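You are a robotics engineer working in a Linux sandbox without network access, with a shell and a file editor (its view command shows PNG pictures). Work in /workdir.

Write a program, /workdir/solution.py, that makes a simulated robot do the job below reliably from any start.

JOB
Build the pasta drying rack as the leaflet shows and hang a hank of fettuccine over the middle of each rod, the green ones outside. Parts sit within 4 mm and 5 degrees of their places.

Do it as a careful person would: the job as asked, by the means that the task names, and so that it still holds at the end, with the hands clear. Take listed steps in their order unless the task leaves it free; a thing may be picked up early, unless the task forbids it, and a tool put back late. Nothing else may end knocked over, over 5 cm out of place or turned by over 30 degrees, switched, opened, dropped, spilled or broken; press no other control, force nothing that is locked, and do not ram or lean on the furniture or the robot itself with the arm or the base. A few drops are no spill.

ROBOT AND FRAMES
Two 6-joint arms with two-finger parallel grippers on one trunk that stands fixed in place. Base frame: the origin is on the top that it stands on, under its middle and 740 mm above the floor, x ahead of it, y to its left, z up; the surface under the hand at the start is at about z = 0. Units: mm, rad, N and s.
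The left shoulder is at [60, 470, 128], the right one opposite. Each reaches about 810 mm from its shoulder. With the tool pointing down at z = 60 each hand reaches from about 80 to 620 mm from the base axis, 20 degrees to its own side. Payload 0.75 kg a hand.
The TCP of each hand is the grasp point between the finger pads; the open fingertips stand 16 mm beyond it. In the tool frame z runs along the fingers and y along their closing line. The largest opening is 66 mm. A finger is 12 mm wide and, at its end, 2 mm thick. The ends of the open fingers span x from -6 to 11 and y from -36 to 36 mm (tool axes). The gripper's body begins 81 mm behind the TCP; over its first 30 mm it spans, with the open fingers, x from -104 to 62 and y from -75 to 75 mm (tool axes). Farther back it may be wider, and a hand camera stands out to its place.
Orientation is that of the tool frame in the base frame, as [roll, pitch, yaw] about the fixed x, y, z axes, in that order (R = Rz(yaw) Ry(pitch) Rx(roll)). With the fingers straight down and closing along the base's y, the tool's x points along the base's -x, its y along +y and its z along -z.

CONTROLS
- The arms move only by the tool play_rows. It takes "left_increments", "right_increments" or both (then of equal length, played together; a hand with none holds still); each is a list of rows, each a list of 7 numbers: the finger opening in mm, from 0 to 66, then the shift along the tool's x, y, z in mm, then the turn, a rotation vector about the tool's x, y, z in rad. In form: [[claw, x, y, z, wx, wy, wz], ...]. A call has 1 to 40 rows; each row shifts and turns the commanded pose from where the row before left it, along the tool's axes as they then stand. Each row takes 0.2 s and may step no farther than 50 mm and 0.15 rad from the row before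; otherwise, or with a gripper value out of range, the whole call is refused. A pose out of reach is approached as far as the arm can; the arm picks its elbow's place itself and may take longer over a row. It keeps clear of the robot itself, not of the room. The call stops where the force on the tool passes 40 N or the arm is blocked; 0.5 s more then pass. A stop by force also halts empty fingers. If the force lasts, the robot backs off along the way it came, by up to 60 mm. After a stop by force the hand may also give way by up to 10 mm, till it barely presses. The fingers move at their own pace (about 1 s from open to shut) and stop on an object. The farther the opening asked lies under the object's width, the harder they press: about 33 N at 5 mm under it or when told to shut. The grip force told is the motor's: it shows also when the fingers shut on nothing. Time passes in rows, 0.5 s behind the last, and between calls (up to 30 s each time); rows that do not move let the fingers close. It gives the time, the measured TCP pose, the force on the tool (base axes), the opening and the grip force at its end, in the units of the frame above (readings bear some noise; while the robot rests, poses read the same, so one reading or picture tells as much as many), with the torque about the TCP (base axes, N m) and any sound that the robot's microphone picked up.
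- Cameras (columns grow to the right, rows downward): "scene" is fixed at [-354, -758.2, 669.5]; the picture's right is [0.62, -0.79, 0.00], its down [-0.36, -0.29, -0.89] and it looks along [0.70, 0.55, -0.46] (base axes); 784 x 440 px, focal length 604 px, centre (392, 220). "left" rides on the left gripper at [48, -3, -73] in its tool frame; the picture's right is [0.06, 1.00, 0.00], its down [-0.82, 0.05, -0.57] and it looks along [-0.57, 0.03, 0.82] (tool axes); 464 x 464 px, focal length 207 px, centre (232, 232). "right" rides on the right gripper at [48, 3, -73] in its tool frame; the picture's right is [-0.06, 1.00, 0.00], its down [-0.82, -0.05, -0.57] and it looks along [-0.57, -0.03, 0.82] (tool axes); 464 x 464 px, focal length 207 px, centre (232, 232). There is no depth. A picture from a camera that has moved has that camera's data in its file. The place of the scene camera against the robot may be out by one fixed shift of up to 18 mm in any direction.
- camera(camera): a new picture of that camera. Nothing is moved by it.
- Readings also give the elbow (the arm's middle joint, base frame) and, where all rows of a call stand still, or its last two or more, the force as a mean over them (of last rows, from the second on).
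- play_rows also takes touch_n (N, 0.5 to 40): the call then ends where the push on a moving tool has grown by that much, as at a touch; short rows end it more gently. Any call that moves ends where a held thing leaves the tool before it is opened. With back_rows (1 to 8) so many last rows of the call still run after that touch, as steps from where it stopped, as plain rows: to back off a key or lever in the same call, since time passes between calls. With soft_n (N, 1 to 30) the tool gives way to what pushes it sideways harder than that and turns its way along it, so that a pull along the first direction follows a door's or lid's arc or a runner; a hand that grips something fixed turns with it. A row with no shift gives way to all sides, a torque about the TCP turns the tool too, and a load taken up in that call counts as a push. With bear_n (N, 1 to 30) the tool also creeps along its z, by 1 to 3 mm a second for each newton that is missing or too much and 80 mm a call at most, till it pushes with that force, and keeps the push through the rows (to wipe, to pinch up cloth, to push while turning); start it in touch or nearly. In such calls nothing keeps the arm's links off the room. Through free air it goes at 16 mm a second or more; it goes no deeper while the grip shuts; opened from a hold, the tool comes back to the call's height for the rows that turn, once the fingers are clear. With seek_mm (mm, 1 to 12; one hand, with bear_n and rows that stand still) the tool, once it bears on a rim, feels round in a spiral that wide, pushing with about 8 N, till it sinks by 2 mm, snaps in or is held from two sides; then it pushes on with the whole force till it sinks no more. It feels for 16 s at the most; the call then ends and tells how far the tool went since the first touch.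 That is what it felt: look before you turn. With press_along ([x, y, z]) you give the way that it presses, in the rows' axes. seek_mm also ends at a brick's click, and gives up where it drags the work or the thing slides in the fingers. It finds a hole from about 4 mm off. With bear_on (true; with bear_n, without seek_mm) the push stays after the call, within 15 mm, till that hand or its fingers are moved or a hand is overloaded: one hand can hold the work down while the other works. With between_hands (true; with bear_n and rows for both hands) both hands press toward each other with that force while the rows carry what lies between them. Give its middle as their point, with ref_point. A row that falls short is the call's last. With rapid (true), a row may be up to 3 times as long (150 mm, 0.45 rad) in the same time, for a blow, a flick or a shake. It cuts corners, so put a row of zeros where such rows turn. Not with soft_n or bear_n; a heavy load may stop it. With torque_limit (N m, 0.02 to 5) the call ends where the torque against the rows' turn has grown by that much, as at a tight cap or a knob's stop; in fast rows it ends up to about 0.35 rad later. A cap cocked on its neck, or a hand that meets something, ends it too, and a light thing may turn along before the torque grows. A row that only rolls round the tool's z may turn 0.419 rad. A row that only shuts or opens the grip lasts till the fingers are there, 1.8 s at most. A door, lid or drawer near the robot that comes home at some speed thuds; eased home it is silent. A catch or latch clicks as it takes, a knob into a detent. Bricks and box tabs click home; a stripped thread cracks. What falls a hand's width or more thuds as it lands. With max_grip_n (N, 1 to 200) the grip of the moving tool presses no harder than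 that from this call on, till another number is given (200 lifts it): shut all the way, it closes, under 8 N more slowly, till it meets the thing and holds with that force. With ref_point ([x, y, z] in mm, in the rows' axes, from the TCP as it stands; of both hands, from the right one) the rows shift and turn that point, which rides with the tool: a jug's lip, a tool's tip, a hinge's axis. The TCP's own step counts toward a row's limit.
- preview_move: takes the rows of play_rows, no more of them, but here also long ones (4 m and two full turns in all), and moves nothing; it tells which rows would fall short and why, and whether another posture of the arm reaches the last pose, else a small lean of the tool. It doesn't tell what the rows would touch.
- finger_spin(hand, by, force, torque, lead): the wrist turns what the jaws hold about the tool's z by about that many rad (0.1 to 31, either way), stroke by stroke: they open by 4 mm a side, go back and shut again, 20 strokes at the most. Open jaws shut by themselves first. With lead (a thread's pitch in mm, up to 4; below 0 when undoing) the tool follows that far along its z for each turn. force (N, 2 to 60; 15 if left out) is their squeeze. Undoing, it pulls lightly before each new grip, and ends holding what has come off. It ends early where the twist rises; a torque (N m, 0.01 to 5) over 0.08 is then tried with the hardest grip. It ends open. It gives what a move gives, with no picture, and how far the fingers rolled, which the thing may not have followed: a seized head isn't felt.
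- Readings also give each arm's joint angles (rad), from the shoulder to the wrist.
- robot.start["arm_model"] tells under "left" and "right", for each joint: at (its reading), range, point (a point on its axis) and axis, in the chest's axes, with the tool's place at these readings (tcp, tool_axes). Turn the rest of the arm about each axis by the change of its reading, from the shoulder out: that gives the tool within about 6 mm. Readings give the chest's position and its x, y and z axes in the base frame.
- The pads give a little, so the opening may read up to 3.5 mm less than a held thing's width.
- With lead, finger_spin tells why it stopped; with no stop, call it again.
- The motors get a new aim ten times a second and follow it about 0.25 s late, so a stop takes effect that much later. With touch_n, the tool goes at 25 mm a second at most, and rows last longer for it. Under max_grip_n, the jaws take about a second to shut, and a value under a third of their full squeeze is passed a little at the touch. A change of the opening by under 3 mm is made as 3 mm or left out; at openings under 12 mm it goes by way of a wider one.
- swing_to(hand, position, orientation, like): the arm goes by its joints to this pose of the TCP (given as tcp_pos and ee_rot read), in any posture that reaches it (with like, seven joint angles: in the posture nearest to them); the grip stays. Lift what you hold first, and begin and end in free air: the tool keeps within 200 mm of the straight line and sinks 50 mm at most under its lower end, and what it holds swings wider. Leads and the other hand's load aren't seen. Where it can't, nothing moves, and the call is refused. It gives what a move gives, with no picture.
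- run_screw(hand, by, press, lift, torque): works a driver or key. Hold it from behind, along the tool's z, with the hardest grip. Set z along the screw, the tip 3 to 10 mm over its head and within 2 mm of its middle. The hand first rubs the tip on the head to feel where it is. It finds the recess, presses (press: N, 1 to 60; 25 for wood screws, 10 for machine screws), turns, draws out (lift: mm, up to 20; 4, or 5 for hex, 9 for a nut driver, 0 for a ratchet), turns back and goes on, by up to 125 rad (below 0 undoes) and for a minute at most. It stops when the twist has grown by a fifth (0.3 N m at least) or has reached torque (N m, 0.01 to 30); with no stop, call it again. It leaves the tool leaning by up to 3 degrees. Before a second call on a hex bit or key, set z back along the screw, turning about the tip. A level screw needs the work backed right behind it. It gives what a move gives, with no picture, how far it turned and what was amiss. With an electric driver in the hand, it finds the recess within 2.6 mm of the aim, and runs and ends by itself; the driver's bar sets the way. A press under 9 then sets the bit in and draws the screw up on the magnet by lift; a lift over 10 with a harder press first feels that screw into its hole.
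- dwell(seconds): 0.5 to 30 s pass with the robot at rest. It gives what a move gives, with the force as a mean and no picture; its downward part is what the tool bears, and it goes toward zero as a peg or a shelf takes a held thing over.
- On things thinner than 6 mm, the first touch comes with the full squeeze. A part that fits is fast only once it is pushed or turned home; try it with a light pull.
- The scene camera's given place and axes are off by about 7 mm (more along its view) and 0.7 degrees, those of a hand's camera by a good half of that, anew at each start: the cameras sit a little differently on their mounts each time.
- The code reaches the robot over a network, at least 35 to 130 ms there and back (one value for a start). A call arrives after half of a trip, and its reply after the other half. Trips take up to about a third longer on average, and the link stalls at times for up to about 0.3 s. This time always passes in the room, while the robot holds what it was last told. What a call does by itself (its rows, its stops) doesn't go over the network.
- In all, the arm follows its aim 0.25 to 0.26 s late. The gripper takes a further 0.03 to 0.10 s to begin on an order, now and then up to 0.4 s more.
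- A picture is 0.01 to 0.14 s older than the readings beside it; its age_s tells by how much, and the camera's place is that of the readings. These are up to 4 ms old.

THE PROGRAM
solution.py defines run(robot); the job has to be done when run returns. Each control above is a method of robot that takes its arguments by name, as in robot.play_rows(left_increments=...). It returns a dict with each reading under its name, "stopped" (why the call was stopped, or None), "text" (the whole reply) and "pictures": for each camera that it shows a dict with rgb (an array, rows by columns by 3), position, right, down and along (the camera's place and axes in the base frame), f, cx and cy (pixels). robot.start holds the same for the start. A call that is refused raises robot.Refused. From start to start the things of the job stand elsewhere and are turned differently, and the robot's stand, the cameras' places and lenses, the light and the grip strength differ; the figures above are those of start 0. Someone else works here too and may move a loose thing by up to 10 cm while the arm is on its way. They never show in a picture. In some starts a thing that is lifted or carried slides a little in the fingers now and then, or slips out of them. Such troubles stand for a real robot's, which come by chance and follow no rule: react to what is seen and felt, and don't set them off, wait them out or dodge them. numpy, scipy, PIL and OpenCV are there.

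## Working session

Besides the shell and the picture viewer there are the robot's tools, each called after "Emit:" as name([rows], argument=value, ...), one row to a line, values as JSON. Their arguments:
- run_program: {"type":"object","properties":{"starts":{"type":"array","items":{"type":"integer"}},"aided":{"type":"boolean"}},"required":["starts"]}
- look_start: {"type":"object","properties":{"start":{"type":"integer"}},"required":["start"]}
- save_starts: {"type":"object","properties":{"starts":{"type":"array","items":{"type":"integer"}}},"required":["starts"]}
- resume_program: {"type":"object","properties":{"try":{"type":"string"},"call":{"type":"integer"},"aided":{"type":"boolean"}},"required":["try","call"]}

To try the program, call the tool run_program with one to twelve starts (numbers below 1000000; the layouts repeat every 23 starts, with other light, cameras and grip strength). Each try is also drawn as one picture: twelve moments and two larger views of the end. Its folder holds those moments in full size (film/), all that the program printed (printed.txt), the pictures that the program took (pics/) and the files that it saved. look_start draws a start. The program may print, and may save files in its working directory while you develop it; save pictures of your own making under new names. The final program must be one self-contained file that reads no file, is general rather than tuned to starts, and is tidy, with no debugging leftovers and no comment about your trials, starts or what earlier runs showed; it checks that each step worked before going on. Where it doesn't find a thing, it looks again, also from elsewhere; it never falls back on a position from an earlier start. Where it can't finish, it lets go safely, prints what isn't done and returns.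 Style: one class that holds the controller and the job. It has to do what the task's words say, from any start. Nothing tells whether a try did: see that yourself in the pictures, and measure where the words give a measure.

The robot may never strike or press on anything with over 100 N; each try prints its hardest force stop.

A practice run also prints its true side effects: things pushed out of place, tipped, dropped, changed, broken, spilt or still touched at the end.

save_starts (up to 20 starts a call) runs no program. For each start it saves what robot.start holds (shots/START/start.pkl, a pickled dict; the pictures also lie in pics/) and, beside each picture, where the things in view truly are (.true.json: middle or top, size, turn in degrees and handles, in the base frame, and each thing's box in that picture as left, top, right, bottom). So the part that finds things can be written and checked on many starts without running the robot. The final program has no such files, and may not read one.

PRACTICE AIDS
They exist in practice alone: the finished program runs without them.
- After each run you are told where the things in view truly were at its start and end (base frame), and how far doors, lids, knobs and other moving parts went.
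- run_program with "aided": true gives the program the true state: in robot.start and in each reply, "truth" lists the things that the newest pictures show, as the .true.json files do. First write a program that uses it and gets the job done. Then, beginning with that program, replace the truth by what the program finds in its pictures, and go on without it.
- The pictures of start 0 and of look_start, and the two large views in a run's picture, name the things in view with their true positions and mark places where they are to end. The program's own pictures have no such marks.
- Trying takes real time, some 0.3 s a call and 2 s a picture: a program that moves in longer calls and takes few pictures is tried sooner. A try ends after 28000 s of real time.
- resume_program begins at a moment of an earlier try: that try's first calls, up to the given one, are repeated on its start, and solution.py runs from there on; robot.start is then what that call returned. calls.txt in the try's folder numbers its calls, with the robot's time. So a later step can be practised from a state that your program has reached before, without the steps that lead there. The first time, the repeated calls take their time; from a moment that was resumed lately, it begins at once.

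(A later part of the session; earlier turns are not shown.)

```bash
cd /workdir; cat src/f_plan.py dev.py summ.py
```

```text
    # ------------------------------------------------------------ planning

    def lay_out_seats(self):
        """The leaflet's steps, each a list of seats: the places of its parts on the base."""
        def seat(kind, at, *supports):
            return Record(kind=kind, home=shift(at), supports=supports, part=None, redone=0)

        ground = Record(part=self.base)
        posts = [seat("post", (x, 0, 89), ground) for x in (-POST_X, POST_X)]
        bars = [seat("bar", (post.home[0, 3], 0, 170.5), post) for post in posts]
        rods = [seat("rod", (0, y, 177), *bars) for y in NOTCH_Y]
        self.steps = [posts, bars, rods] + [[seat(kind, (0, rod.home[1, 3], 131), rod) for rod in pair]
                                            for kind, pair in (("yellow hank", rods[1:3]), ("green hank", rods[::3]))]

    def seat_pose(self, seat):
        """Where the part of a seat belongs, given where the parts under it are."""
        home = self.base.pose @ seat.home
        if seat.kind == "post" or any(support.part is None for support in seat.supports):
            return home
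        under = [self.where(support.part) for support in seat.supports]
        if seat.kind == "bar":
            return pose(home[:3, :3], apply(under[0], 81.5 * Z))
        if seat.kind == "rod":
            a, b = (apply(T, np.array([0, seat.home[1, 3], 6.7])) for T in under)
            T = level_pose((a + b) / 2, b - a)
        else:
            T = level_pose(under[0][:3, 3], under[0][:3, 0]) @ shift(-HANK_ARCH * Z)
        return T @ shift(X * apply(inverse(T), home[:3, 3])[0] / 2)

    def choices(self, kind):
        return [(hand, grip) for hand in self.hands for grip in GRASPS[kind]]

    @staticmethod
    def stance(hand, grip, T, raised, solids, cost=0.0, **more):
        """A way to hold a part at pose T: the postures there, backed off and raised. None if out of reach."""
        tool, postures = T @ grip.tool, []
        for U in (tool, tool @ shift(-BACK_OFF * Z), raised @ grip.tool):
            postures.append(solve(hand.shoulder, U))
            if postures[-1] is None or np.abs(postures[-1] - postures[0]).max() > 0.9:
                return None
        return Record(hand=hand, grip=grip, pose=T, postures=postures, solids=solids, crowding=None,
                      cost=cost + grip.cost / 2 + 2 * max(map(strain, postures)), **more)

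    def crowding(self, stance):
        """A cost for how near a stance comes to other things."""
        if stance.crowding is None:
            there, back, up = stance.postures
            opened, shut = (self.clearance_test(stance.hand, width, stance.solids, alone=True)
                            for width in (stance.grip.opening, stance.grip.width))
            gap = opened(there)
            if gap > stance.grip.least:
                gap = min(gap, opened(0.6 * there + 0.4 * back), opened(back) - 3, shut((there + up) / 2), shut(up) - 3)
            stance.crowding = 4 * max(1 - gap / 12, 0) ** 2 if gap > stance.grip.least else np.inf
        return stance.crowding

    def picks(self, parts):
        found = []
        for part in parts:
            T, solids = self.where(part), self.solids(but=[part])
            for hand, grip in self.choices(part.kind):
                cost = part.failures + 3 * sum(hand is h and grip is g for h, g in part.bad_grips)
                found.append(self.stance(hand, grip, T, shift(part.lift * Z) @ T, solids, cost, part=part))
        return list(filter(None, found))

    def places(self, choices, seat, solids):
        goal, fit, found = self.seat_pose(seat), FITS[seat.kind], []
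        for twin, swing in product(twins(seat.kind), fit.swings):
            raised, cost = over(seat.kind, goal, fit.rise, swing) @ twin, np.abs(swing) @ [1.5, 12]
            ends = {drop: over(seat.kind, goal, drop, swing) @ twin for drop in {grip.drop for _, grip in choices}}
            found += [self.stance(hand, grip, ends[grip.drop], raised, solids, cost, seat=seat, twin=twin, swing=swing)
                      for hand, grip in choices]
        return list(filter(None, found))

    def cheapest(self, picks, places):
        """The cheapest pair of a pick and a place that have the same hand and grip, or None."""
        by_choice, best = {}, None
        for place in places:
            by_choice.setdefault((place.hand.name, id(place.grip)), []).append(place)
        pairs = [Record(pick=pick, place=place, cost=pick.cost + place.cost + 0.3 * (1 - place.pose[2, :3] @ pick.pose[2, :3]))
                 for pick in picks for place in by_choice.get((pick.hand.name, id(pick.grip)), ())]
        for pair in sorted(pairs, key=lambda pair: pair.cost):
            if best and pair.cost >= best.cost:
                break
            for end in (pair.pick, pair.place):
                pair.cost += self.crowding(end) if np.isfinite(pair.cost) else 0
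            if pair.cost < (best.cost if best else np.inf):
                best = pair
        return best

    def free_spots(self, kind, solids):
        """Random poses in which a part would rest clear of all else, on the table, the base or a tray."""
        balls = part_balls(MODELS[kind])
        for _ in range(2500):
            rests = OUTLINES[kind].rests
            turn, height = rests[self.random.integers(len(rests))]
            T = pose(rot_z(self.random.uniform(0, 2 * np.pi)) @ turn, [*self.random.uniform((130, -520), (500, 420)), height])
            ground = self.ground_at(T)
            T[2, 3] += (24 if ground is self.base else 4) if ground else 0
            there = moved(shift(7 * Z) @ T, balls)
            if gap_to_solids(there, solids) > 5 and gap_between(there, TRUNK_BALLS) > 30:
                if not ground or (np.abs(apply(inverse(ground.pose), there[:, :3])[:, :2]) < OUTLINES[ground.kind].half[:2]).all():
                    yield T

    def detour(self, picks, seat, solids):
        """The first leg of a way to a seat on which the part is set down and taken anew, or None."""
        def usable(stances):
            sorts = {}
            for s in sorted(stances, key=lambda s: s.cost):
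                alike = sorts.setdefault((s.hand.name, s.grip.width, s.grip.depth), [])
                if len(alike) < 12 and np.isfinite(self.crowding(s)):
                    alike.append(s)
            return sum(sorts.values(), [])

        def choices_of(stances):
            return list({(s.hand.name, id(s.grip)): (s.hand, s.grip) for s in stances}.values())

        def stances_at(T, rise, others):
            return [s for hand, grip in choices_of(others) if (s := self.stance(hand, grip, T, shift(rise * Z) @ T, solids, seat=None))]

        picks, places = usable(picks), usable(self.places(self.choices(seat.kind), seat, solids))
        others = [other for step in self.steps for other in step
                  if other.kind == seat.kind and other.part is None and other is not seat]
        stops = [(self.seat_pose(other), other) for other in others] + [(T, None) for T in self.free_spots(seat.kind, solids)]
        found = []
        for T, other in stops if picks and places else ():
            first = self.cheapest(picks, self.places(choices_of(picks), other, solids) if other else stances_at(T, LIFT, picks))
            second = first and self.cheapest(stances_at(T, FITS[seat.kind].rise if other else LIFT, places), places)
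            if second:
                first.cost += second.cost + 2 * (other is None and T[2, 3] > 50)
                found.append(first)
                if len(found) == 12:
                    break
        return min(found, key=lambda pair: pair.cost, default=None)

    def candidates(self, kind):
        """The loose parts of a kind, and the solids that stay; a part that lies on the rack goes first."""
        loose = [part for part in self.parts if part.kind == kind and not (part.seat or part.lost)]
        loose = [part for part in loose if part.ground is self.base][:1] or loose
        if not loose:
            for part in self.parts:
                if part.kind == kind:
                    part.searches %= 4
            raise Trouble(f"there is no {kind} left to take")
        return loose, self.solids(but=loose if len(loose) == 1 else ())

    def choose_seat(self, seats):
        """Of a step's open seats, the one that would get hardest to fill after the others,
        or else the one that keeps the rack best in balance."""
        if len(seats) == 1:
            return seats[0]
        kind = seats[0].kind
        parts, solids = self.candidates(kind)
        picks = [self.picks([part]) for part in parts]
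        moment = sum(seat.home[1, 3] for step in self.steps for seat in step if seat.part)

        def costs(seat, more):
            places = self.places(self.choices(kind), seat, solids + more)
            return [plan.cost if (plan := self.cheapest(stances, places)) else 30 for stances in picks]

        def urgency(seat):
            others = [(MODELS[kind].boxes, self.seat_pose(other)) for other in seats if other is not seat]
            now = min(costs(seat, []))
            return np.mean(costs(seat, others)) - now + 30 * (now == 30) - abs(moment + seat.home[1, 3]) / 40

        return max(seats, key=urgency)

    def viewpoint(self, hand, targets, busy, beside):
        """A posture from which the hand's camera sees the target points, clear of the `busy`
        balls, and if it can at right angles to the direction `beside`."""
        middle, options, solids = np.mean(targets, axis=0), [], self.solids()
        for azimuth in np.arange(0, 360, 20) * DEG:
            aligned = abs(unit(beside[:2]) @ [np.cos(azimuth), np.sin(azimuth)])
            for lean, roll, reach in product((30, 45, 60, 75), range(4), (90, 130, 190, 270)):
                R = rot_z(azimuth) @ rot_y((180 - lean) * DEG) @ rot_z(roll * np.pi / 2)
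                T = pose(R, middle) @ shift((-0.1 * reach, 0, -reach))
                q = solve(hand.shoulder, T)
                if q is not None:
                    cost = strain(q) + reach / 90 + abs(lean - 55) / 60 + 1.2 * aligned ** 2
                    options.append((cost + 0.15 * norm(q - hand.reading), q, T))
        gap = self.clearance_test(hand, 66, solids, alone=True)
        for _, q, T in sorted(options, key=lambda option: option[0])[:400]:
            eye = (T @ hand.mount)[:3, 3]
            sight = np.vstack([beads(eye, target + 0.15 * (eye - target), 3) for target in targets])
            if (gap_between(self.swept_balls(hand, [q]), busy) > 30 and gap_between(sight, busy) > 3 and gap(q) > 25
                    and gap_to_solids(sight, solids) > 0):
                return q
        return None
"development harness: logging, truth, overlays"
import sys,pickle,time,copy,os
sys.path.insert(0,'/workdir')
from rack import *
import rack
np.set_printoptions(precision=2,suppress=True,linewidth=200)
KIND={'drying rack base':'base','rack post':'post','notched arm':'bar','drying rod':'rod','egg fettuccine hank':'yellow hank','spinach fettuccine hank':'green hank','pasta tray':'pasta tray','rod tray':'rod tray'}
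class Tap:
    def __init__(s,robot): s.r=robot;s.start=robot.start;s.n=0;s.log=[];s.last=robot.start;s.Refused=robot.Refused;s.t=0
    def __getattr__(s,name):
        f=getattr(s.r,name)
        def call(**k):
            r=f(**k);s.n+=1;s.last=r;s.t=r.get('time',s.t)
            s.log.append((s.n,name,k,{a:b for a,b in r.items() if a not in('pictures',)}))
            if r.get('stopped') or 'sound' in r['text'] or 'thud' in r['text']: print('  !!',s.n,name,r.get('stopped'),[l for l in r['text'].split('\n') if 'sound' in l or 'thud' in l])
            return r
        return call
def overlay(b,view,hand,rgb,z=2):
    im=cv2.resize((255*(rgb/255.)**.8).astype(np.uint8),None,fx=z,fy=z,interpolation=cv2.INTER_CUBIC)
    for part,fit in view.fits:
        if fit is None: continue
        M=inverse(view.eye.pose)@b.where(part);U=(project(view,apply(M,fit.points))+.5)*z-.5
        for u,a in zip(U,fit.agree): cv2.circle(im,(int(round(u[0]*16)),int(round(u[1]*16))),14,(0,255,255) if a>.5 else (255,0,0),-1,cv2.LINE_AA,4)
        cv2.putText(im,'%.2f'%fit.quality,tuple(U.mean(0).astype(int).tolist()),0,.5,(255,255,255),1)
    return im
def snapshot(b):
    memo={id(m):k for k,m in MODELS.items()};memo[id(b.robot)]=0
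    return copy.deepcopy({k:v for k,v in vars(b).items() if k not in('robot','snaps','verbose','logf','survey','todo')},memo)
def restore(b,s):
    vars(b).update(copy.deepcopy(s))
    for p in b.parts: p.shape=MODELS[p.kind]
def describe(s):
    U=s.pose@s.grip.tool
    return f"{s.hand.name[0]} w{s.grip.width} l{np.degrees(np.arccos(-U[2,2])):.0f}{'f' if U[2,0]>.01 else ''} c{s.cost:.1f}+{s.crowding:.1f} at {s.pose[:3,3].round()}"
def ypr(T): return '(%.0f,%.0f,%.0f y%.0f t%.0f)'%(*T[:3,3],np.degrees(np.arctan2(T[1,0],T[0,0])),np.degrees(tilt_of(T)))
class Dev(RackBuilder):
    def __init__(s,robot): s.logf=open('log.txt','w',1);super().__init__(Tap(robot))
    def say(s,*a): print(s.robot.n,*a,file=s.logf)
    def look(s,hand,*a,**k):
        snap=snapshot(s);v=super().look(hand,*a,**k);n=s.robot.n
        os.makedirs('ov',exist_ok=True);cv2.imwrite(f'ov/{n:03d}.jpg',overlay(s,v,hand,s.robot.last['pictures'][hand.name]['rgb'])[...,::-1],[1,88])
        pickle.dump((hand.name,snap,snapshot(s)),open(f'ov/{n:03d}.pkl','wb'))
        s.say(f'  look {hand.name[0]}',' '.join(f"{p.kind[:2]}{'*' if p.holder else ''}{int(f.quality*100)}/{f.count}" for p,f in v.fits if f and f.count>=12))
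        s.note_truth();return v
    def note_truth(s):
        seen=s.robot.__dict__.setdefault('seen',[])
        for t in s.robot.last.get('truth',[]):
            c=np.array(t['centre'],float)
            if not any(n==t['name'] and norm(c-d)<2.5 for n,d in seen):
                if not any(h.load and KIND.get(t['name'])==h.load.kind and norm(s.where(h.load)[:3,3]-c)<9 for h in s.hands) and s.steps:
                    s.say('     truth',t['name'],t['centre'],t.get('yaw'),t.get('tilt'))
                seen.append((t['name'],c))
    def judge(s):
        T={}
        for c in('scene','left','right'):
            for t in s.robot.camera(camera=c).get('truth',[]): T[t['name'],tuple(t['centre'])]=t
        base=[t for t in T.values() if t['name']=='drying rack base']
        if not base: return
        B=pose(rot_z(base[0]['yaw']*DEG),base[0]['centre']);out=[]
        homes={'post':[(95,0,89)],'bar':[(95,0,170)],'rod':[(0,30,177),(0,80,177)],'yellow hank':[(0,30,131)],'green hank':[(0,80,131)]}
        for t in sorted(T.values(),key=lambda t:t['name']):
            k=KIND.get(t['name'])
            if k in homes:
                p=np.abs(apply(inverse(B),np.array(t['centre'],float)));a=(t['yaw']-base[0]['yaw']+45)%90-45
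                out.append('%s%.0f/%d/%d'%(k[:2],min(norm(p-h) for h in homes[k]),abs(a),t['tilt']*(k!='rod')))
        print('JUDGE',*out);s.say('JUDGE',*out)
    def carry(s,hand,T,*a,**k):
        m=super().carry(hand,T,*a,**k);D=inverse(s.seat_pose(s.target))@s.where(hand.load);tips=FITS[hand.load.kind].tips
        s.say('  at',*(apply(D,tips)-tips).round(1),'miss',m.mean(0).round(1),'F',np.round(s.robot.last[hand.name+'_ft_force']));return m
    def adjust(s,seat): s.say('ADJUST',(twist_between(s.seat_pose(seat),s.where(seat.part))*[1,1,1,57,57,57]).round(1));print(s.robot.n,'adjust',seat.kind);super().adjust(seat)
    def pick(s,st):
        s.say('PICK',st.part.kind,describe(st),'t',s.robot.t,'cpu %.0f'%time.process_time());super().pick(st)
        s.say('held',st.hand.width,(twist_between(inverse(st.grip.tool),st.part.pose)*[1,1,1,57,57,57]).round(1))
    def insert(s,st): s.say('INSERT' if st.seat is s.target else 'STAGE-IN-SEAT',describe(st),'swing',(st.swing/DEG).round());super().insert(st)
    def leave_seated(s,h,seat,w):
        part=h.load;super().leave_seated(h,seat,w)
        s.say('END',(twist_between(s.seat_pose(seat),s.where(part))*[1,1,1,57,57,57]).round(1),ypr(s.where(part)))
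    def set_down(s,st): s.say('SETDOWN',describe(st),ypr(st.pose));print(s.robot.n,'setdown',st.hand.load.kind);super().set_down(st)
    def find(s,p): s.say('FIND',p.kind,ypr(s.where(p)));print(s.robot.n,'find',p.kind);super().find(p);s.say('found',ypr(s.where(p)))
    def inspect(s,h,seats):
        r=super().inspect(h,seats)
        s.say('INSPECT',*[(twist_between(s.seat_pose(t),s.where(t.part))*[1,1,1,57,57,57]).round(1) if t.part else 'redo' for t in seats])
        if any(t.part is None for t in seats): print(s.robot.n,'redo')
        return r
    def recognise(s,p,views,reach,*a):
        r=super().recognise(p,views,reach,*a);f=LAST[0];s.say('  recognise',p.kind,reach,r,'%.2f/%.2f'%(f.merit,f.quality),ypr(f.pose));return r
    def survey(s,*a):
        super().survey(*a)
        s.say('SURVEY',*[p.kind[:2]+ypr(s.where(p))+'L'*p.lost for p in s.parts])
    def attempt(s,action,*a):
        def f(*a):
            try: return action(*a)
            except Trouble as e: s.say('TROUBLE',e);print(s.robot.n,end=' ');raise
        return super().attempt(f,*a)
    def save(s): pickle.dump((s.robot.log,{}),open('dev.pkl','wb'));s.say('DONE t',s.robot.t,'cpu %.0f'%time.process_time())
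    @classmethod
    def resume(c,robot,run,call):
        s=c.__new__(c);s.robot=Tap(robot);s.robot.n=call;s.logf=open('log.txt','w',1)
        restore(s,pickle.load(open(f'/workdir/runs/{run}/ov/{call:03d}.pkl','rb'))[2]);s.survey=lambda *a:None
        return s
LAST=[None]
def _keep(f):
    def g(*a,**k): LAST[0]=f(*a,**k);return LAST[0]
    return g
rack.search=_keep(rack.search)
_st=rack.search_tray
def _st2(*a):
    f=_st(*a);print('  tray',f.kind,'%.2f %.2f'%(f.merit,f.kit),ypr(f.pose),file=open('log2.txt','a'));return f
rack.search_tray=_st2
def guarded(b,job):
    import traceback
    try: job(b)
    except Exception: traceback.print_exc(file=sys.stdout)
    b.save()
def full(b): b.run();b.judge()
def down(az,lean,p): return pose(rot_z(az*DEG)@rot_y((180-lean)*DEG),p)
def extra(r): return ' | '.join(l for l in r['text'].split('\n') if not l.startswith(('time','left_','right_','chest','left j','right j')))
def pics(run):
    "call number -> picture dict"
    import glob,json
    from PIL import Image
    log,snaps=pickle.load(open(f'/workdir/runs/{run}/dev.pkl','rb'))
    fs=[f for f in sorted(glob.glob(f'/workdir/runs/{run}/pics/*.png')) if '/000_' not in f]
    ns=[n for n,name,k,r in log if name=='camera'][-len(fs):]
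    class P(dict):
        def __missing__(s,n):
            f=fs[ns.index(n)];return dict(json.load(open(f[:-3]+'json')),rgb=np.array(Image.open(f).convert('RGB')))
    return P(),log,snaps
class Faulty(Dev):
    "lets go of chosen parts on purpose, to practise the recovery"
    plans=[]
    def __init__(s,robot):
        super().__init__(robot);n=os.path.getsize('/workdir/counter');open('/workdir/counter','a').write('x')
        s.todo=list(s.plans[n%len(s.plans)]);print('plan',s.todo)
    def fault(s,when,hand):
        f=(when,hand.load.kind)
        if f in s.todo:
            s.todo.remove(f);s.say('FAULT',f);print(s.robot.n,'FAULT',f);hand.claw=hand.grip.width+5
            s.robot.play_rows(**{hand.name+'_increments':[[float(hand.claw),0,0,0,0,0,0]]});s.set_fingers(hand,0.0)
    def pick(s,st): super().pick(st);s.fault('lift',st.hand)
    def bring(s,place): super().bring(place);s.fault('over',place.hand)
    def inspect(s,h,seats):
        if len(seats)>4:
            for i,seat in enumerate(s.steps[2]):
                if ('adjust',i) in s.todo: s.todo.remove(('adjust',i));s.adjust(seat);return True
        return super().inspect(h,seats)
class Dropper(Dev):
    "lets parts fall here and there, and saves views with the truth"
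    def truth_of(s,part):
        T=[np.array(t['centre'],float) for c in('scene',) for t in s.robot.camera(camera=c).get('truth',[]) if KIND.get(t['name'])==part.kind]+s.seen_truth(part)
        others=[s.where(p)[:3,3] for p in s.parts if p.kind==part.kind and p is not part]
        return max(T,key=lambda c:min(norm(c-o) for o in others),default=None)
    def seen_truth(s,part): return [np.array(t['centre'],float) for n,name,k,r in s.robot.log[-8:] for t in r.get('truth',[]) if KIND.get(t['name'])==part.kind]
    def drop(s,kind,rng):
        s.target=seat=next(t for step in s.steps for t in step if t.kind==kind)
        parts=[p for p in s.parts if p.kind==kind and not p.lost and not hasattr(p,'fell')]
        plan=s.cheapest(s.picks(parts),s.places(s.choices(kind),seat,s.solids(but=parts)))
        if not plan: return
        s.pick(plan.pick);hand=plan.pick.hand;part=hand.load;part.fell=True
        if rng.random()<.6:
            gap=s.clearance_now(hand)
            for _ in range(30):
                d=(s.base.pose[:3,3]-s.where(part)[:3,3])*[1,1,0]*rng.uniform(.1,1.1)+np.r_[rng.normal(size=2)*30,rng.uniform(0,60)]
                q=solve(hand.shoulder,shift(d)@s.tool(hand))
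                if q is not None and gap(q)>15: s.go(hand,q);break
        s.say('DROP',kind,ypr(s.where(part)));s.set_fingers(hand,hand.grip.opening);s.recover();s.robot.dwell(seconds=1.)
        for _ in range(2):
            if part.lost: s.attempt(s.find,part)
            c=s.truth_of(part);s.say('TRUTH',kind,c);ok=c is not None and not part.lost and norm(s.where(part)[:3,3]-c)<25
            print(s.robot.n,kind,'OK' if ok else 'MISS',ypr(s.where(part)),c)
        if not ok and c is not None: s.reset(part,shift(c),np.eye(6));part.searches=0;s.attempt(s.find,part)
    def run(s):
        rng=np.random.default_rng()
        s.survey(2)
        for kind in rng.permutation(['post','post','rod','rod','bar','yellow hank','green hank']):
            if s.attempt(s.drop,str(kind),rng) is None:
                s.attempt(s.recover)
                for h in s.hands:
                    if h.load: s.attempt(s.put_aside,h)
import sys,re,glob
for f in sorted(glob.glob(f'runs/{sys.argv[1]}_*/log.txt'),key=lambda f:int(re.findall(r'start(\d+)',f)[0])):
    out=[];cur=None
    for l in open(f):
        w=l.split()
        if len(w)<2: continue
        if w[1]=='PICK': kind=w[2][:2];n=0
        elif w[1] in('INSERT','STAGE-IN-SEAT'): cur=f"{kind}:{w[2]}{w[3]}{w[4]}";n0=int(w[0]);n=0;hs=[]
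        elif w[1]=='look' and cur: hs.append(w[2])
        elif w[1]=='END' and cur:
            e=[float(x) for x in re.findall(r'-?[\d.]+',l.split('[')[1].split(']')[0])]
            out.append(f"{cur}/{int(w[0])-n0}c/{sum(x*x for x in e[:3])**.5:.0f}"+(f"({e[0]:.0f})" if abs(e[0])>2.5 else ''));cur=None
        elif w[1]=='TROUBLE': out.append('T!');cur=None
        elif w[1]=='SETDOWN': out.append('down')
        elif w[1]=='FIND': out.append('find')
    s=' '.join(out);s=re.sub(r'(T! find ){3,}','T!find... ',s)
    print(re.findall(r'start(\d+)',f)[0],s)
```

```bash
cd /workdir; cat src/b_arm.py | sed -n 100,221p; cat mo.py raw.py
```

```text
def moved(T, balls):
    return np.c_[apply(T, balls[:, :3]), balls[:, 3]]


def link_balls(shoulder, q):
    _, _, places, links = chain(shoulder, q)
    knee = shoulder + links[1][:, 2] * UPPER_ARM[2]
    return np.vstack([beads(shoulder, knee, 38), beads(knee, places[2], 48), beads(places[2], places[4], 40)])


def foot_balls(shoulder):
    plate = [[*(shoulder[:2] + at), 0, 25] for at in circle(85.0, sides=20)]
    return np.vstack([beads(shoulder * [1, 1, 0.2], shoulder, 68, 60), plate])


def part_balls(shape):
    """Small balls along the edges of a shape's boxes, for the clearance of a carried part."""
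    corners = [np.meshgrid(*[np.linspace(lo + 1, hi - 1, int((hi - lo) / 11) + 2) for lo, hi in b.T]) for b in shape.boxes]
    points = np.vstack([np.stack(c, -1).reshape(-1, 3) for c in corners])
    points = points[np.unique(np.rint(points / 7), axis=0, return_index=True)[1]]
    return np.c_[points, np.ones(len(points))]


def gap_between(balls, others):
    d = np.square(balls[:, :3]).sum(1)[:, None] + np.square(others[:, :3]).sum(1) - 2 * balls[:, :3] @ others[:, :3].T
    return (np.sqrt(np.maximum(d, 0)) - balls[:, 3:] - others[:, 3]).min()


def gap_to_solids(balls, solids, far=60.0):
    """The least gap between the balls and the (boxes, pose) solids, up to `far`."""
    gap = far
    for boxes, T in solids:
        local = (balls[:, :3] - T[:3, 3]) @ T[:3, :3]
        outside = np.maximum(boxes[:, 0].min(0) - local, local - boxes[:, 1].max(0)).max(1) - balls[:, 3]
        near = outside < gap
        if near.any():
            gap = min(gap, (distance(boxes, local[near]) - balls[near, 3]).min())
    return gap


# ---------------------------------------------------------------- grasps

def grasp(point, turn, lean, flip, width, spare, cost, depth=8.0, roll=0.0, drop=0.0):
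    """A grasp in the part's axes. The tool comes from above, turned about the part's z and
    leaning about its closing line; `point` lies `depth` beyond the TCP, between the fingertips."""
    R = rot_x(roll * DEG) @ rot_z(turn * DEG) @ rot_y((180 - lean) * DEG) @ rot_z(flip * np.pi)
    return Record(tool=pose(R, point) @ shift(-depth * Z), width=width, opening=min(width + spare, 66.0),
                  depth=depth, cost=cost, drop=drop, least=1.0)


def list_grasps(kind):
    ways = [(lean, flip) for lean in (0, 15, 30, 45, 60, 75, 90) for flip in (0, 1)]
    found = []
    if kind == "post":
        for lean, flip in ways:
            for z in {0: (55,), 15: (55,), 30: (45, 30), 45: (30, 5), 60: (20, -15), 75: (10, -20), 90: (10, -20)}[lean]:
                found += [grasp(z * Z, turn, lean, flip, 22, 20, abs(lean - 45) / 60 + 0.3 * flip + z / 100, 7)
                          for turn in (0, 90, 180, 270)]
            found += [grasp(10 * Z, turn, lean, flip, 22, 14, 2.5 + 0.3 * flip, 11) for turn in (0, 90, 180, 270) if lean > 30]
    elif kind == "bar":
        for lean, flip in ways[:10]:
            found += [grasp(3 * Z, turn, lean, flip, 24, 16, lean / 60 + 0.3 * flip) for turn in (90, 270)]
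            found += [grasp(10 * Z, turn, lean, flip, 47, 7, 0.8 + lean / 60 + 0.3 * flip, 10) for turn in (0, 180)]
    elif kind == "rod":
        for lean, flip in ways[:10]:
            found += [grasp(0 * Z, turn, lean, flip, 12, 16, (lean + abs(roll)) / 60 + 0.3 * flip, 6, roll)
                      for turn in (0, 180) for roll in (-30, -15, 0, 15, 30)]
            found += [grasp(x * X, turn, lean, flip, 12, 16, 12 + lean / 60 + 0.3 * flip, 6) for turn in (0, 180) for x in (-54, 54)]
            found += [grasp(0 * Z, turn, lean, flip, 12, 12, 2.5 + lean / 60 + 0.3 * flip, 11) for turn in (0, 180)]
    else:
        for lean, flip in ways:
            found += [grasp(z * Z, turn, lean, flip, 22, 14, abs(lean - 15) / 90 + 0.3 * flip + (z - 30) / 15)
                      for turn in (0, 180) for z in (30, 40)]
            found += [grasp(51 * Z, turn, lean, flip, 50, 16, 5 + lean / 90 + 0.3 * flip, 10, drop=9.5)
                      for turn in (90, 270)]
    return found


def twins(kind):
    """The turns that map a part onto itself."""
    turns = [rot_z(a * DEG) for a in range(0, 360, {"post": 90, "pasta tray": 90, "leaflet": 360}.get(kind, 180))]
    if kind == "rod":
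        turns = [R @ rot_x(a * DEG) for R in turns for a in range(-60, 61, 15)]
    return [pose(R) for R in turns]


def turn_between(kind, A, B):
    """The angle between two poses of a part; a rod's roll does not count."""
    return np.arccos(min(abs(A[:3, 0] @ B[:3, 0]), 1)) if kind == "rod" else norm(twist_between(A, B)[3:])


def is_clear(kind, grip):
    """Whether the open hand can reach that grasp without touching the part itself."""
    return all(gap_to_solids(moved(grip.tool @ shift(-back * Z), gripper_balls(grip.opening)),
                             [(MODELS[kind].boxes, np.eye(4))]) > 1 for back in (0, 20))


GRASPS = {kind: [grip for grip in list_grasps(kind) if is_clear(kind, grip)]
          for kind in ("post", "bar", "rod", "yellow hank", "green hank")}
BACK_OFF, LIFT = 50.0, 40.0


def fitting(tips, pivot, depth, rise, play, end, slack, grip=200, swings=((0, 0),)):
    """How a part goes into its seat. It is clear of it at height `rise`; its `tips` enter at `depth`, if
    within `play` of the opening; it is let go at height `end`, and may then shift and turn about its `pivot`
    by `slack` (mm and degrees). A hank may come in swung about its rod, by so many degrees at first and at last."""
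    return Record(tips=np.array(tips, float), pivot=pivot * Z, depth=depth, rise=rise, play=play, end=end,
                  slack=np.diag(np.square(np.multiply(slack, [1, 1, 1, DEG, DEG, DEG]))), grip=grip, swings=np.array(swings) * DEG)


HANK_SWINGS = [(0, 0)] + [(s * first, s * last) for s in (1, -1) for first, last in ((18, 0), (35, 0), (35, 10))]
HANK_FIT = fitting([-55 * Z], HANK_ARCH, 108, 120, 3.0, 1.5, (2.2, 2.0, 1.0, 1.5, 0.6, 1.5), 5, HANK_SWINGS)
FITS = {"post": fitting([-97 * Z], -97, 20, 48, 0.5, -2.5, (0.3, 0.3, 0.3, 1.0, 0.8, 1)),
        "bar": fitting([-13 * Z], -13, 28, 52, 0.8, -2.5, (2.0, 2.6, 0.6, 1.5, 1.2, 1.8)),
        "rod": fitting([95 * X, -95 * X], 0, 12, 36, 1.6, 0, (2.0, 2.4, 1.5, 1, 1, 1)),
        "yellow hank": HANK_FIT, "green hank": HANK_FIT}


def over(kind, seated, height, swing):
    """A part's pose on its way in, at that height over its seated pose."""
    angle = np.interp(height, (5, FITS[kind].rise), swing[::-1])
    return seated @ pose(rot_x(angle), HANK_ARCH * Z) @ shift((height - HANK_ARCH) * Z)
import cv2,numpy as np,sys
run=sys.argv[1];ns=list(map(int,sys.argv[2:]));c=3 if len(ns)>4 else 2;s=1800//3 if c==3 else 800
ims=[cv2.putText(cv2.resize(cv2.imread(f'runs/{run}/ov/{n:03d}.jpg'),(s,s),interpolation=cv2.INTER_AREA),str(n),(5,s-10),0,.8,(0,0,255),2) for n in ns]
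while len(ims)%c: ims.append(0*ims[0])
im=np.vstack([np.hstack(ims[i:i+c]) for i in range(0,len(ims),c)]);f=min(1,1500/im.shape[1]);cv2.imwrite("v/a.jpg",cv2.resize(im,None,fx=f,fy=f,interpolation=cv2.INTER_AREA))
import sys,glob
from mont import mont
run=sys.argv[1];a,b=map(int,sys.argv[2:4]);step=int(sys.argv[4]) if len(sys.argv)>4 else 1
L=[l.split() for l in open(f'runs/{run}/calls.txt')]
cams=[int(l[0]) for l in L if l[-1]=='camera']
fs=[f for f in sorted(glob.glob(f'runs/{run}/pics/*.png')) if '/000_' not in f]
print(len(cams),len(fs));cams=cams[-len(fs):]
sel=[(f,n) for f,n in zip(fs,cams) if a<=n<=b][::step]
mont([f for f,n in sel],8,(240,240),'v/a.jpg',[f'{n}{f[-8]}' for f,n in sel])
```

```bash
cd /workdir; awk '$1>=285 && $1<=640' runs/032_start138/log.txt | grep -v '  at ' | cut -c1-170 | head -150
```

```text
286   look l ba98/72 pa95/43 ro91/106 ro94/47 ro98/64 ba90/52 ba90/53 po92/12 po100/18 gr91/25 gr82/46 ye85/35 ye81/42
286 END [ 0.4 -0.7  0.3 -0.1 -0.3  0.3] (348,-100,190 y-15 t0)
286 PICK yellow hank r w22 l29 c0.4+0.0 at [ 289. -434.   59.] t 611.5 cpu 147
288   look r ba100/41 pa82/27 ro92/12 ro92/33 ba79/23 po82/34 po85/27 gr91/64 gr85/59 ye82/62 ye84/61
290   look r ba99/43 pa94/18 ro86/15 ro67/13 ro82/38 ba76/13 po78/38 po82/28 gr90/75 gr85/66 ye72/70 ye79/26
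294   look r ro95/28 gr97/76 gr92/80 ye*92/64 ye76/27
294 held 20.4 [-0.9 -0.2  1.3 -0.3  1.2  0.5]
294 INSERT r w22 l28 c1.3+0.4 at [365. -42. 143.] swing [18.  0.]
297   look r ba86/23 pa100/14 ro92/29 ro89/37 ro97/26 ba88/70 po88/30 ye*81/65
297 FAULT ('over', 'yellow hank')
299 TROUBLE the yellow hank has left the right hand
303 FIND yellow hank (359,-62,259 y-15 t18)
306   look r ba75/40 ro96/45 pa100/29 ro76/73 ro64/82 ro85/54 ro88/69 ba91/141 ba87/57 po100/13 po75/22
306      truth egg fettuccine hank [360.0, -41.0, 143.0] 164.0 0
308   look r ba91/113 ro85/66 ro65/51 ro71/42 ro80/70 ba89/42 ba64/79 po87/14
310   look r ba94/141 le98/34 pa100/16 ro89/45 ro55/39 ro100/18 ro93/45 ba85/41 ba76/22 po83/40 po51/36
310   recognise yellow hank 130 False 0.71/0.48 (448,12,41 y129 t64)
310 TROUBLE a yellow hank is not to be seen
312 FIND yellow hank (359,-62,259 y-15 t18)
315   look r ba68/82 le100/19 ro72/28 ro86/88 ro71/52 ro79/51 ro78/129 ba82/116 ba80/99 po86/28 po45/22
317   look r ba94/142 ro84/42 ro79/42 ro99/20 ro85/45 ba84/54 po89/32 po70/44
319   look r ba79/71 ro100/31 pa94/32 ro70/96 ro44/94 ro73/72 ro94/62 ba83/237 ba83/60 po89/27 po84/33 ye61/13
319   recognise yellow hank 200 False 0.83/0.57 (358,-37,75 y-19 t176)
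319 TROUBLE a yellow hank is not to be seen
321 FIND yellow hank (359,-62,259 y-15 t18)
324   look l ba90/106 ro100/16 ro84/42 ro86/63 ro82/36 ba98/56 ba82/36 po90/22 ro71/62
326   look l ba83/108 ro96/34 ro98/25 ro46/45 ro75/43 ro98/23 ba69/15 ba70/14 po90/34 po87/38
328   look l ba81/91 ro100/38 ro78/57 ro72/65 ro67/44 ba85/113 ba81/47 po95/39 po56/28 ro62/74
328   recognise yellow hank 270 False 0.80/0.59 (348,-161,233 y155 t77)
328 TROUBLE a yellow hank is not to be seen
330 FIND yellow hank (359,-62,259 y-15 t18)
333   look r ba60/87 le100/44 ro89/33 pa100/18 ro80/79 ro76/45 ro80/101 ba71/141 ba82/76 po77/24 po65/23 ro73/76
335   look r ba95/140 ro78/42 ro55/42 ro97/21 ro77/43 ba85/63 po89/32 po67/46
337   look r ba93/142 le99/33 pa100/17 ro91/45 ro53/39 ro100/18 ro92/45 ba84/40 ba75/19 po81/39 po49/37
337   recognise yellow hank 340 True 0.92/0.73 (361,-83,-1 y-106 t89)
339   look r ba90/149 ro64/27 ro59/29 ro77/24 ro81/20 ro73/65 po94/20 ye98/14 po75/46
341   look r ba83/26 ro89/23 ro63/100 ro54/96 ro71/74 ro80/91 ba78/265 ba83/67 po64/28 po88/26 gr79/30
341   recognise yellow hank 15 False 0.87/0.58 (352,-58,131 y-152 t1)
341 TROUBLE a yellow hank is not to be seen
343 PICK yellow hank r w22 l31 c0.4+0.0 at [ 409. -441.   60.] t 797.9 cpu 199
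345   look r ba87/34 pa99/52 ro82/24 po64/34 gr97/13 gr93/63 ye89/60
345      truth basket [420.0, -855.0, 20.0] -90.0 0
347   look r ba82/28 pa98/45 ro75/15 ro65/27 ba81/16 po70/36 gr87/75 ye84/70
352   look r pa97/49 ro81/14 ba78/14 po67/27 gr94/79 ye*88/65
352 held 20.3 [-0.5 -0.   0.9  0.1  1.6 -0.4]
352 INSERT r w22 l28 c1.2+0.1 at [365. -42. 144.] swing [18.  0.]
354   look r ba86/22 pa100/13 ro86/31 ro83/38 ro91/26 ba90/62 po88/22 ye*81/66
356   look l ba69/44 ro81/25 ro77/47 ro83/34 ro90/19 ba82/79 po96/28 ye*97/36
358   look r ba83/19 pa100/13 ro83/31 ro89/32 ro96/27 ba93/67 po89/31 ye*92/66
359   look l ba71/40 ro71/25 ro82/47 ro83/34 ro78/18 ba80/81 po97/29 ye*99/36
367   look r ba84/26 pa100/19 ro85/16 ro74/26 ro89/23 ba50/12 po40/17 ye*67/54
367      truth drying rod [371.0, -44.0, 188.0] 164.0 48
367      truth drying rod [385.0, 4.0, 187.0] -16.0 24
367      truth egg fettuccine hank [373.0, -45.0, 197.0] 164.0 1
367      truth drying rod [338.0, -148.0, 192.0] -16.0 69
368   look l ba81/42 ro74/30 ro78/25 ro76/35 ro20/36 ba79/83 po95/29 ye*64/29
371 TROUBLE the yellow hank has left the right hand
375 FIND yellow hank (367,-40,146 y-15 t1)
378   look r ba80/49 ro68/31 ro79/114 ro60/69 ro55/51 ba89/113 ba86/116 po92/27 po60/18 ro84/96
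378      truth egg fettuccine hank [357.0, -41.0, 143.0] 164.0 1
378      truth egg fettuccine hank [370.0, -45.0, 199.0] 164.0 1
380   look r ba87/115 ro82/51 ro63/44 ro75/19 ro83/32 ba33/17 ba86/80 po86/20 po86/63
382   look r ba76/59 ro77/36 pa100/36 ro79/61 ro65/93 ro65/77 ro92/63 ba78/196 ba81/41 po72/24 po81/38
382   recognise yellow hank 130 False 0.77/0.52 (374,-46,85 y-8 t176)
382 TROUBLE a yellow hank is not to be seen
384 FIND yellow hank (367,-40,146 y-15 t1)
387   look r ba65/40 le100/30 ro89/41 ro78/93 ro62/84 ro67/59 ro86/80 ba77/114 ba86/84 po93/23 po71/15
389   look r ba88/94 ro78/64 ro65/54 ro67/47 ro80/101 ba77/53 ba79/110 po92/13
391   look r ba95/133 ro97/45 ro52/45 ro77/23 ro89/55 ba88/30 ba65/23 po82/39 po61/37
391   recognise yellow hank 200 True 1.23/0.86 (365,-42,200 y164 t0)
393   look r ba94/32 ro86/102 ro80/61 ro80/48 ro73/31 ba83/104 ba73/94 po97/24 po84/19 ye95/40
395   look r ba71/28 ro98/40 pa94/25 ro84/69 ro85/50 ro70/79 ro85/62 ba78/85 ba78/70 po74/29 ye92/42
395   recognise yellow hank 15 True 1.28/0.86 (365,-42,200 y-16 t1)
395 found (365,-42,201 y-16 t1)
395 PICK yellow hank r w22 l31 c3.1+0.0 at [365. -42. 201.] t 919.5 cpu 234
397   look r ba93/38 ro100/16 pa100/37 ro96/49 ro65/18 ro81/40 ro96/42 ba92/48 po86/18 ye79/78
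399   look r ba82/33 ro100/16 pa100/34 ro100/32 ro85/24 ro95/21 ba98/30 po94/14 ye71/93
403   look r ba89/28 pa100/34 ro96/27 ro87/22 ro92/30 ba90/64 ye*83/69
403      truth egg fettuccine hank [357.0, -40.0, 182.0] 164.0 0
403 held 21.2 [-0.7 -0.1  0.8 -0.4  0.6  0.1]
403 INSERT r w22 l31 c1.2+0.1 at [366. -42. 144.] swing [18.  0.]
405   look r ba80/20 pa100/12 ro89/28 ro78/31 ro94/27 ba86/68 po90/35 ye*93/69
405      truth egg fettuccine hank [359.0, -45.0, 203.0] 164.0 18
407   look l ba67/45 ro76/25 ro59/49 ro92/36 ro79/19 ba79/81 po96/29 ye*97/38
409   look r ba88/20 pa100/13 ro87/28 ro80/31 ro91/28 ba87/71 po94/33 ye*90/68
409      truth egg fettuccine hank [358.0, -48.0, 204.0] 163.0 17
410   look l ba76/45 ro73/25 ro60/47 ro90/37 ro79/22 ba77/81 po95/29 ye*98/36
418   look r ba85/26 pa100/19 ro90/16 ro41/26 ro71/22 ba35/13 po42/13 ye*60/55
419   look l ba80/42 ro64/32 ro83/31 ro35/37 ba87/84 po92/29 ye*66/29 ro74/28
424 TROUBLE the yellow hank has left the right hand
428 FIND yellow hank (366,-42,139 y-15 t0)
431   look r ba75/122 ro52/31 ro88/112 ro52/44 ro35/49 ba89/111 ba81/145 po99/30 po66/27 ro83/138
433   look r ba80/60 ro75/33 pa100/36 ro81/77 ro66/77 ro97/61 ba75/207 ba72/42 po77/22 po77/35 ro66/76
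435   look r ba87/118 ro79/52 ro63/44 ro85/33 ba44/22 ba84/78 po86/19 po91/62 ro75/18
435   recognise yellow hank 130 True 1.12/0.85 (365,-43,200 y-15 t0)
437   look r ro87/88 ro81/63 ro79/53 ba81/109 ba76/84 po95/35 ye93/47 ro84/49
439   look r ba77/37 ro98/49 pa80/12 ro91/73 ro77/65 ro84/58 ro77/55 ba81/79 ba73/89 po100/13 po68/16 ye88/39
439   recognise yellow hank 15 True 1.21/0.86 (365,-43,200 y-15 t1)
439 found (365,-44,201 y-16 t0)
439 PICK yellow hank r w22 l30 c3.2+0.0 at [365. -44. 201.] t 1014.2 cpu 258
441   look r ba91/39 ro100/15 pa100/39 ro96/50 ro60/17 ro80/39 ro96/44 ba89/45 po93/17 ye79/81
443   look r ba87/34 ro100/14 pa100/36 ro99/32 ro86/25 ro95/21 ba99/29 po100/14 ye73/92
448   look r ba92/27 pa100/34 ro96/25 ro84/21 ro93/29 ba86/66 ye*86/67
448 held 21.1 [-1.5 -0.2 -0.2 -0.3 -0.3  0.9]
448 INSERT r w22 l30 c1.2+0.2 at [365. -42. 144.] swing [18.  0.]
450   look r ba82/21 pa100/13 ro92/26 ro76/32 ro88/25 ba88/67 po93/31 ye*81/67
452   look l ba72/44 ro81/24 ro60/47 ro89/38 ro82/18 ba81/77 po98/29 ye*100/36
454   look r ba91/22 pa100/14 ro88/28 ro79/33 ro86/27 ba89/67 po91/31 ye*83/66
455   look l ba75/44 ro71/25 ro58/47 ro90/37 ro79/19 ba82/80 po96/28 ye*97/35
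463   look r ba84/28 pa100/21 ro94/15 ro37/26 ro70/22 ba54/17 po44/15 ye*56/59
464   look l ba80/43 ro69/31 ro80/32 ro40/37 ba86/83 po93/29 ye*68/28 ro76/27
469 TROUBLE the yellow hank has left the right hand
473 FIND yellow hank (365,-41,140 y-15 t1)
476   look r ba74/123 ro52/32 ro85/106 ro48/45 ro39/48 ba85/112 ba80/142 po96/27 po66/26 ro81/143
478   look r ba76/61 ro78/36 pa100/36 ro84/69 ro95/63 ba78/179 ba76/38 po80/22 po75/38 ro68/87 ro60/72
480   look r ba89/115 ro82/53 ro87/34 ba52/21 ba84/74 po87/21 po88/62 ro67/44 ro69/18
480   recognise yellow hank 130 False 0.74/0.54 (396,-42,55 y175 t172)
480 TROUBLE a yellow hank is not to be seen
482 FIND yellow hank (365,-41,140 y-15 t1)
485   look r ba65/41 le99/30 ro94/42 ro77/86 ro89/84 ba72/124 ba83/81 po84/24 po62/17 ro65/85 ro71/57
487   look r ba84/96 ro76/65 ro65/45 ro81/107 ba79/56 ba78/109 po91/13 ro68/54
489   look r ba93/131 le100/12 ro95/47 ro80/22 ro85/54 ba84/28 ba77/26 po77/39 po66/37 ro41/46
489   recognise yellow hank 200 True 1.22/0.84 (368,-44,200 y164 t1)
491   look r ba90/34 ro85/100 ro87/45 ro73/38 ba83/113 ba65/97 po95/23 po79/19 ye96/40 ro81/61
493   look r ba84/25 ro97/39 pa100/25 ro88/72 ro83/50 ro70/77 ro79/63 ba80/87 ba79/71 po72/30 ye81/42
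493   recognise yellow hank 15 True 1.22/0.82 (368,-44,200 y-16 t1)
493 found (369,-44,201 y-16 t1)
493 PICK yellow hank r w22 l31 c1.7+0.0 at [369. -44. 201.] t 1138.0 cpu 293
495   look r ba89/35 ro100/16 pa100/38 ro95/43 ro53/16 ro83/35 ro94/34 ba95/36 po93/19 ye89/63
497   look r ba83/31 ro100/12 pa100/25 ro95/27 ro63/12 ro95/22 ro93/15 ba90/24 ye81/70
502   look r ba83/22 pa100/30 ro94/20 ro92/22 ro93/22 ba88/66 ye*72/67
502      truth egg fettuccine hank [361.0, -43.0, 182.0] 164.0 1
502 held 22.7 [-0.7 -0.4  0.3 -1.7 -0.5  0. ]
502 INSERT r w22 l30 c0.7+1.1 at [365. -42. 144.] swing [18.  0.]
504   look r ba82/24 pa100/12 ro93/24 ro76/32 ro96/16 ba86/64 po83/22 ye*80/68
504      truth egg fettuccine hank [351.0, -44.0, 207.0] 164.0 17
506   look l ba66/44 ro86/26 ro59/49 ro90/39 ro73/19 ba79/80 po98/28 ye*96/34
508   look r ba89/23 ro96/21 ro79/27 ro93/15 ba82/68 po90/20 ye*83/73
508      truth egg fettuccine hank [356.0, -46.0, 203.0] 164.0 17
509   look l ba71/43 ro86/26 ro55/48 ro91/38 ro71/21 ba77/80 po95/28 ye*99/33
516 TROUBLE the yellow hank has left the right hand
520 FIND yellow hank (368,-41,158 y-16 t1)
523   look r ba69/98 ro68/29 ro80/113 ro66/72 ro56/51 ro87/96 ba85/104 ba83/118 po90/27 po52/20
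525   look r ba87/119 ro80/51 ro60/45 ro76/19 ro82/32 ba34/18 ba84/81 po82/20 po88/63
527   look r ba72/60 ro97/40 pa100/35 ro90/74 ro66/90 ro66/81 ro94/64 ba80/193 ba83/42 po73/24 po78/37
527   recognise yellow hank 130 True 1.11/0.84 (364,-43,199 y-16 t1)
529   look r ro86/91 ro84/62 ro85/49 ro82/50 ba82/111 ba72/84 po96/37 ye91/47
531   look r ba88/43 ro87/103 ro76/63 ro81/48 ba79/99 ba75/103 po96/24 po65/24 ye94/34
531   recognise yellow hank 15 True 1.18/0.84 (364,-43,200 y-15 t0)
531 found (363,-44,201 y-14 t1)
```

```bash
cd /workdir; grep -n -E 'INSPECT|END|JUDGE|ADJUST|TROUBLE|FIND|SURVEY|truth drying r' runs/032_start136/log.txt | cut -c1-260 | tail -60; cat runs/032_start136/printed.txt | tail -8; grep -h JUDGE runs/03[012]_*/log.txt
```

```text
32:33 SURVEY ro(332,251,11 y-91 t0) ro(236,253,22 y-91 t0) ro(279,252,22 y-91 t0) ro(323,251,22 y-91 t0) ro(366,250,22 y-91 t1) po(424,269,102 y-92 t0) po(422,174,101 y-92 t0) pa(330,-318,12 y-95 t0) ba(337,-230,16 y-95 t0) ba(332,-289,17 y-95 t0) gr(235,-369,
57:63 END [-0.1  0.1 -0.9  0.1  0.  -0.2] (406,-89,100 y-2 t0)
82:94 END [ 0.  -0.4 -1.5  0.   0.1  0.4] (216,-87,99 y-1 t0)
99:116 END [-0.6  0.3 -0.2 -0.1 -0.2 -0. ] (408,-91,182 y-2 t0)
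120:144 END [ 0.6  0.3 -0.4 -0.1  0.2 -0.2] (217,-85,182 y-2 t0)
139:168 END [-1.  -0.2  0.5  0.1  0.1  0.4] (309,-168,189 y-1 t0)
160:193 END [-0.6 -0.9  0.5 -0.  -0.7  0.4] (313,-59,190 y-1 t1)
179:218 END [ 1.5 -0.4  0.5  0.1 -0.9  0.6] (317,-9,189 y-1 t1)
202:245 END [-1.8  1.2  0.9  0.  -0.1  0.6] (309,-118,190 y-1 t0)
233:281 END [-0.6 -0.1 -0.4 -0.5  0.2 -0.8] (313,-58,143 y-2 t1)
261:315 END [-1.3 -0.3  0.1 -0.8  0.4 -0.5] (310,-117,143 y-2 t1)
288:348 END [-0.9  1.  -0.3  0.8  0.1 -0.3] (315,-6,143 y-2 t1)
308:372      truth drying rod [307.0, -116.0, 189.0] 179.0 38
319:383 END [-1.6 -0.2  0.1 -0.7  0.8  1. ] (309,-167,144 y-1 t1)
322:388 INSPECT [ 0.7  0.   0.5  0.7 -0.2  0. ] [-1.7 -0.1  0.6  0.4 -0.   0.1] [ 2.2 -0.5  0.5  0.1  0.3  0.4] [ 2.8  0.2  0.2 -1.1  0.4  0.5] [-0.8  0.3 -0.3  0.5  0.  -0.8] [-0.   0.2 -0.3  0.3 -0.4 -1.3] [-1.3 -0.3 -0.3 -0.3  0.6  0.4] [-0.5 -0.7  0.1  0.1
323:392 JUDGE ro1/0/0 ro4/0/0 ro2/0/0 ro0/0/0 ye2/0/0 ye1/0/0 ba0/1/0 ba0/0/0 po1/0/0 po0/0/0 gr1/0/0 gr2/0/0
plan []
The rack is built and the pasta hangs on it.
JUDGE ro1/0/0 ro4/0/0 ro2/0/0 ro0/0/0 ye2/0/0 ye1/0/0 ba0/1/0 ba0/0/0 po1/0/0 po0/0/0 gr1/0/0 gr2/0/0
487 JUDGE ro0/0/0 ro1/0/0 ro1/0/0 ro2/0/0 ye1/0/0 ye1/0/0 ba0/0/0 ba1/0/0 po0/0/0 po1/0/0 gr1/0/0 gr2/0/0
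482 JUDGE ro1/0/0 ro1/0/0 ro0/0/0 ro1/0/0 ye0/0/0 ye0/0/0 ba1/0/0 ba1/1/0 po1/1/0 po1/0/0 gr1/0/0 gr1/0/0
531 JUDGE ro1/0/0 ro0/0/0 ro2/0/0 ro2/0/0 ye1/0/0 ye1/0/0 ba1/0/0 ba1/0/0 po1/0/0 po1/0/0 gr1/0/0 gr2/0/0
594 JUDGE ro0/0/0 ro2/0/0 ro1/0/0 ro0/0/0 ye2/0/0 ye1/0/0 ba0/0/0 ba1/0/0 po0/0/0 po0/0/0 gr1/0/0 gr2/0/0
367 JUDGE ro248/10/0 ro241/10/0 ro243/10/0 ro251/10/0 ye355/7/0 ye365/7/0 ba288/7/0 ba335/7/0 po1/0/0 po73/31/90 gr320/7/0 gr307/7/0
410 JUDGE ro1/0/0 ro2/0/0 ro1/0/0 ro0/0/0 ye0/0/0 ye2/0/0 ba1/1/0 ba0/1/0 po0/1/0 po0/1/0 gr1/0/0 gr0/0/0
452 JUDGE ro0/0/0 ro1/0/0 ro1/0/0 ro0/0/0 ye1/0/0 ye1/0/0 ba1/0/0 ba1/0/0 po1/0/0 po1/0/0 gr1/0/0 gr2/0/0
474 JUDGE ro1/0/0 ro1/0/0 ro2/0/0 ro1/0/0 ye1/0/0 ye1/0/0 ba1/0/0 ba0/0/0 po1/0/0 po0/0/0 gr1/0/0 gr1/1/0
434 JUDGE ro1/0/0 ro1/0/0 ro1/0/0 ro2/0/0 ye1/0/0 ye2/0/0 ba1/0/0 ba1/0/0 po1/0/0 po1/0/0 gr1/0/0 gr1/0/0
494 JUDGE ro0/0/0 ro2/0/0 ro2/0/0 ro2/0/0 ye1/0/0 ye1/0/0 ba1/0/0 ba1/0/0 po1/0/0 po1/0/0 gr2/0/0 gr2/0/0
473 JUDGE ro0/0/0 ro0/0/0 ro3/0/0 ro1/0/0 ye1/0/0 ye1/0/0 ba0/0/0 ba0/0/0 po1/0/0 po1/0/0 gr2/0/0 gr2/0/0
1149 JUDGE ro264/17/0 ro261/17/0 ro265/17/0 ro276/17/0 ye333/21/0 ye361/21/0 ba0/2/0 ba219/17/0 po0/0/0 po1/1/0 gr294/21/0 gr294/21/0
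392 JUDGE ro1/0/0 ro4/0/0 ro2/0/0 ro0/0/0 ye2/0/0 ye1/0/0 ba0/1/0 ba0/0/0 po1/0/0 po0/0/0 gr1/0/0 gr2/0/0
633 JUDGE ro0/0/0 ro2/0/0 ro1/0/0 ro3/0/0 ye254/8/86 ye265/24/86 ba1/0/0 ba2/0/0 po1/0/0 po1/0/0 gr311/11/0 gr302/11/0
526 JUDGE ro2/0/0 ro1/0/0 ro2/0/0 ro1/0/0 ye1/0/0 ye1/0/0 ba1/0/0 ba1/0/0 po1/0/0 po1/1/0 gr1/0/0 gr1/0/0
```

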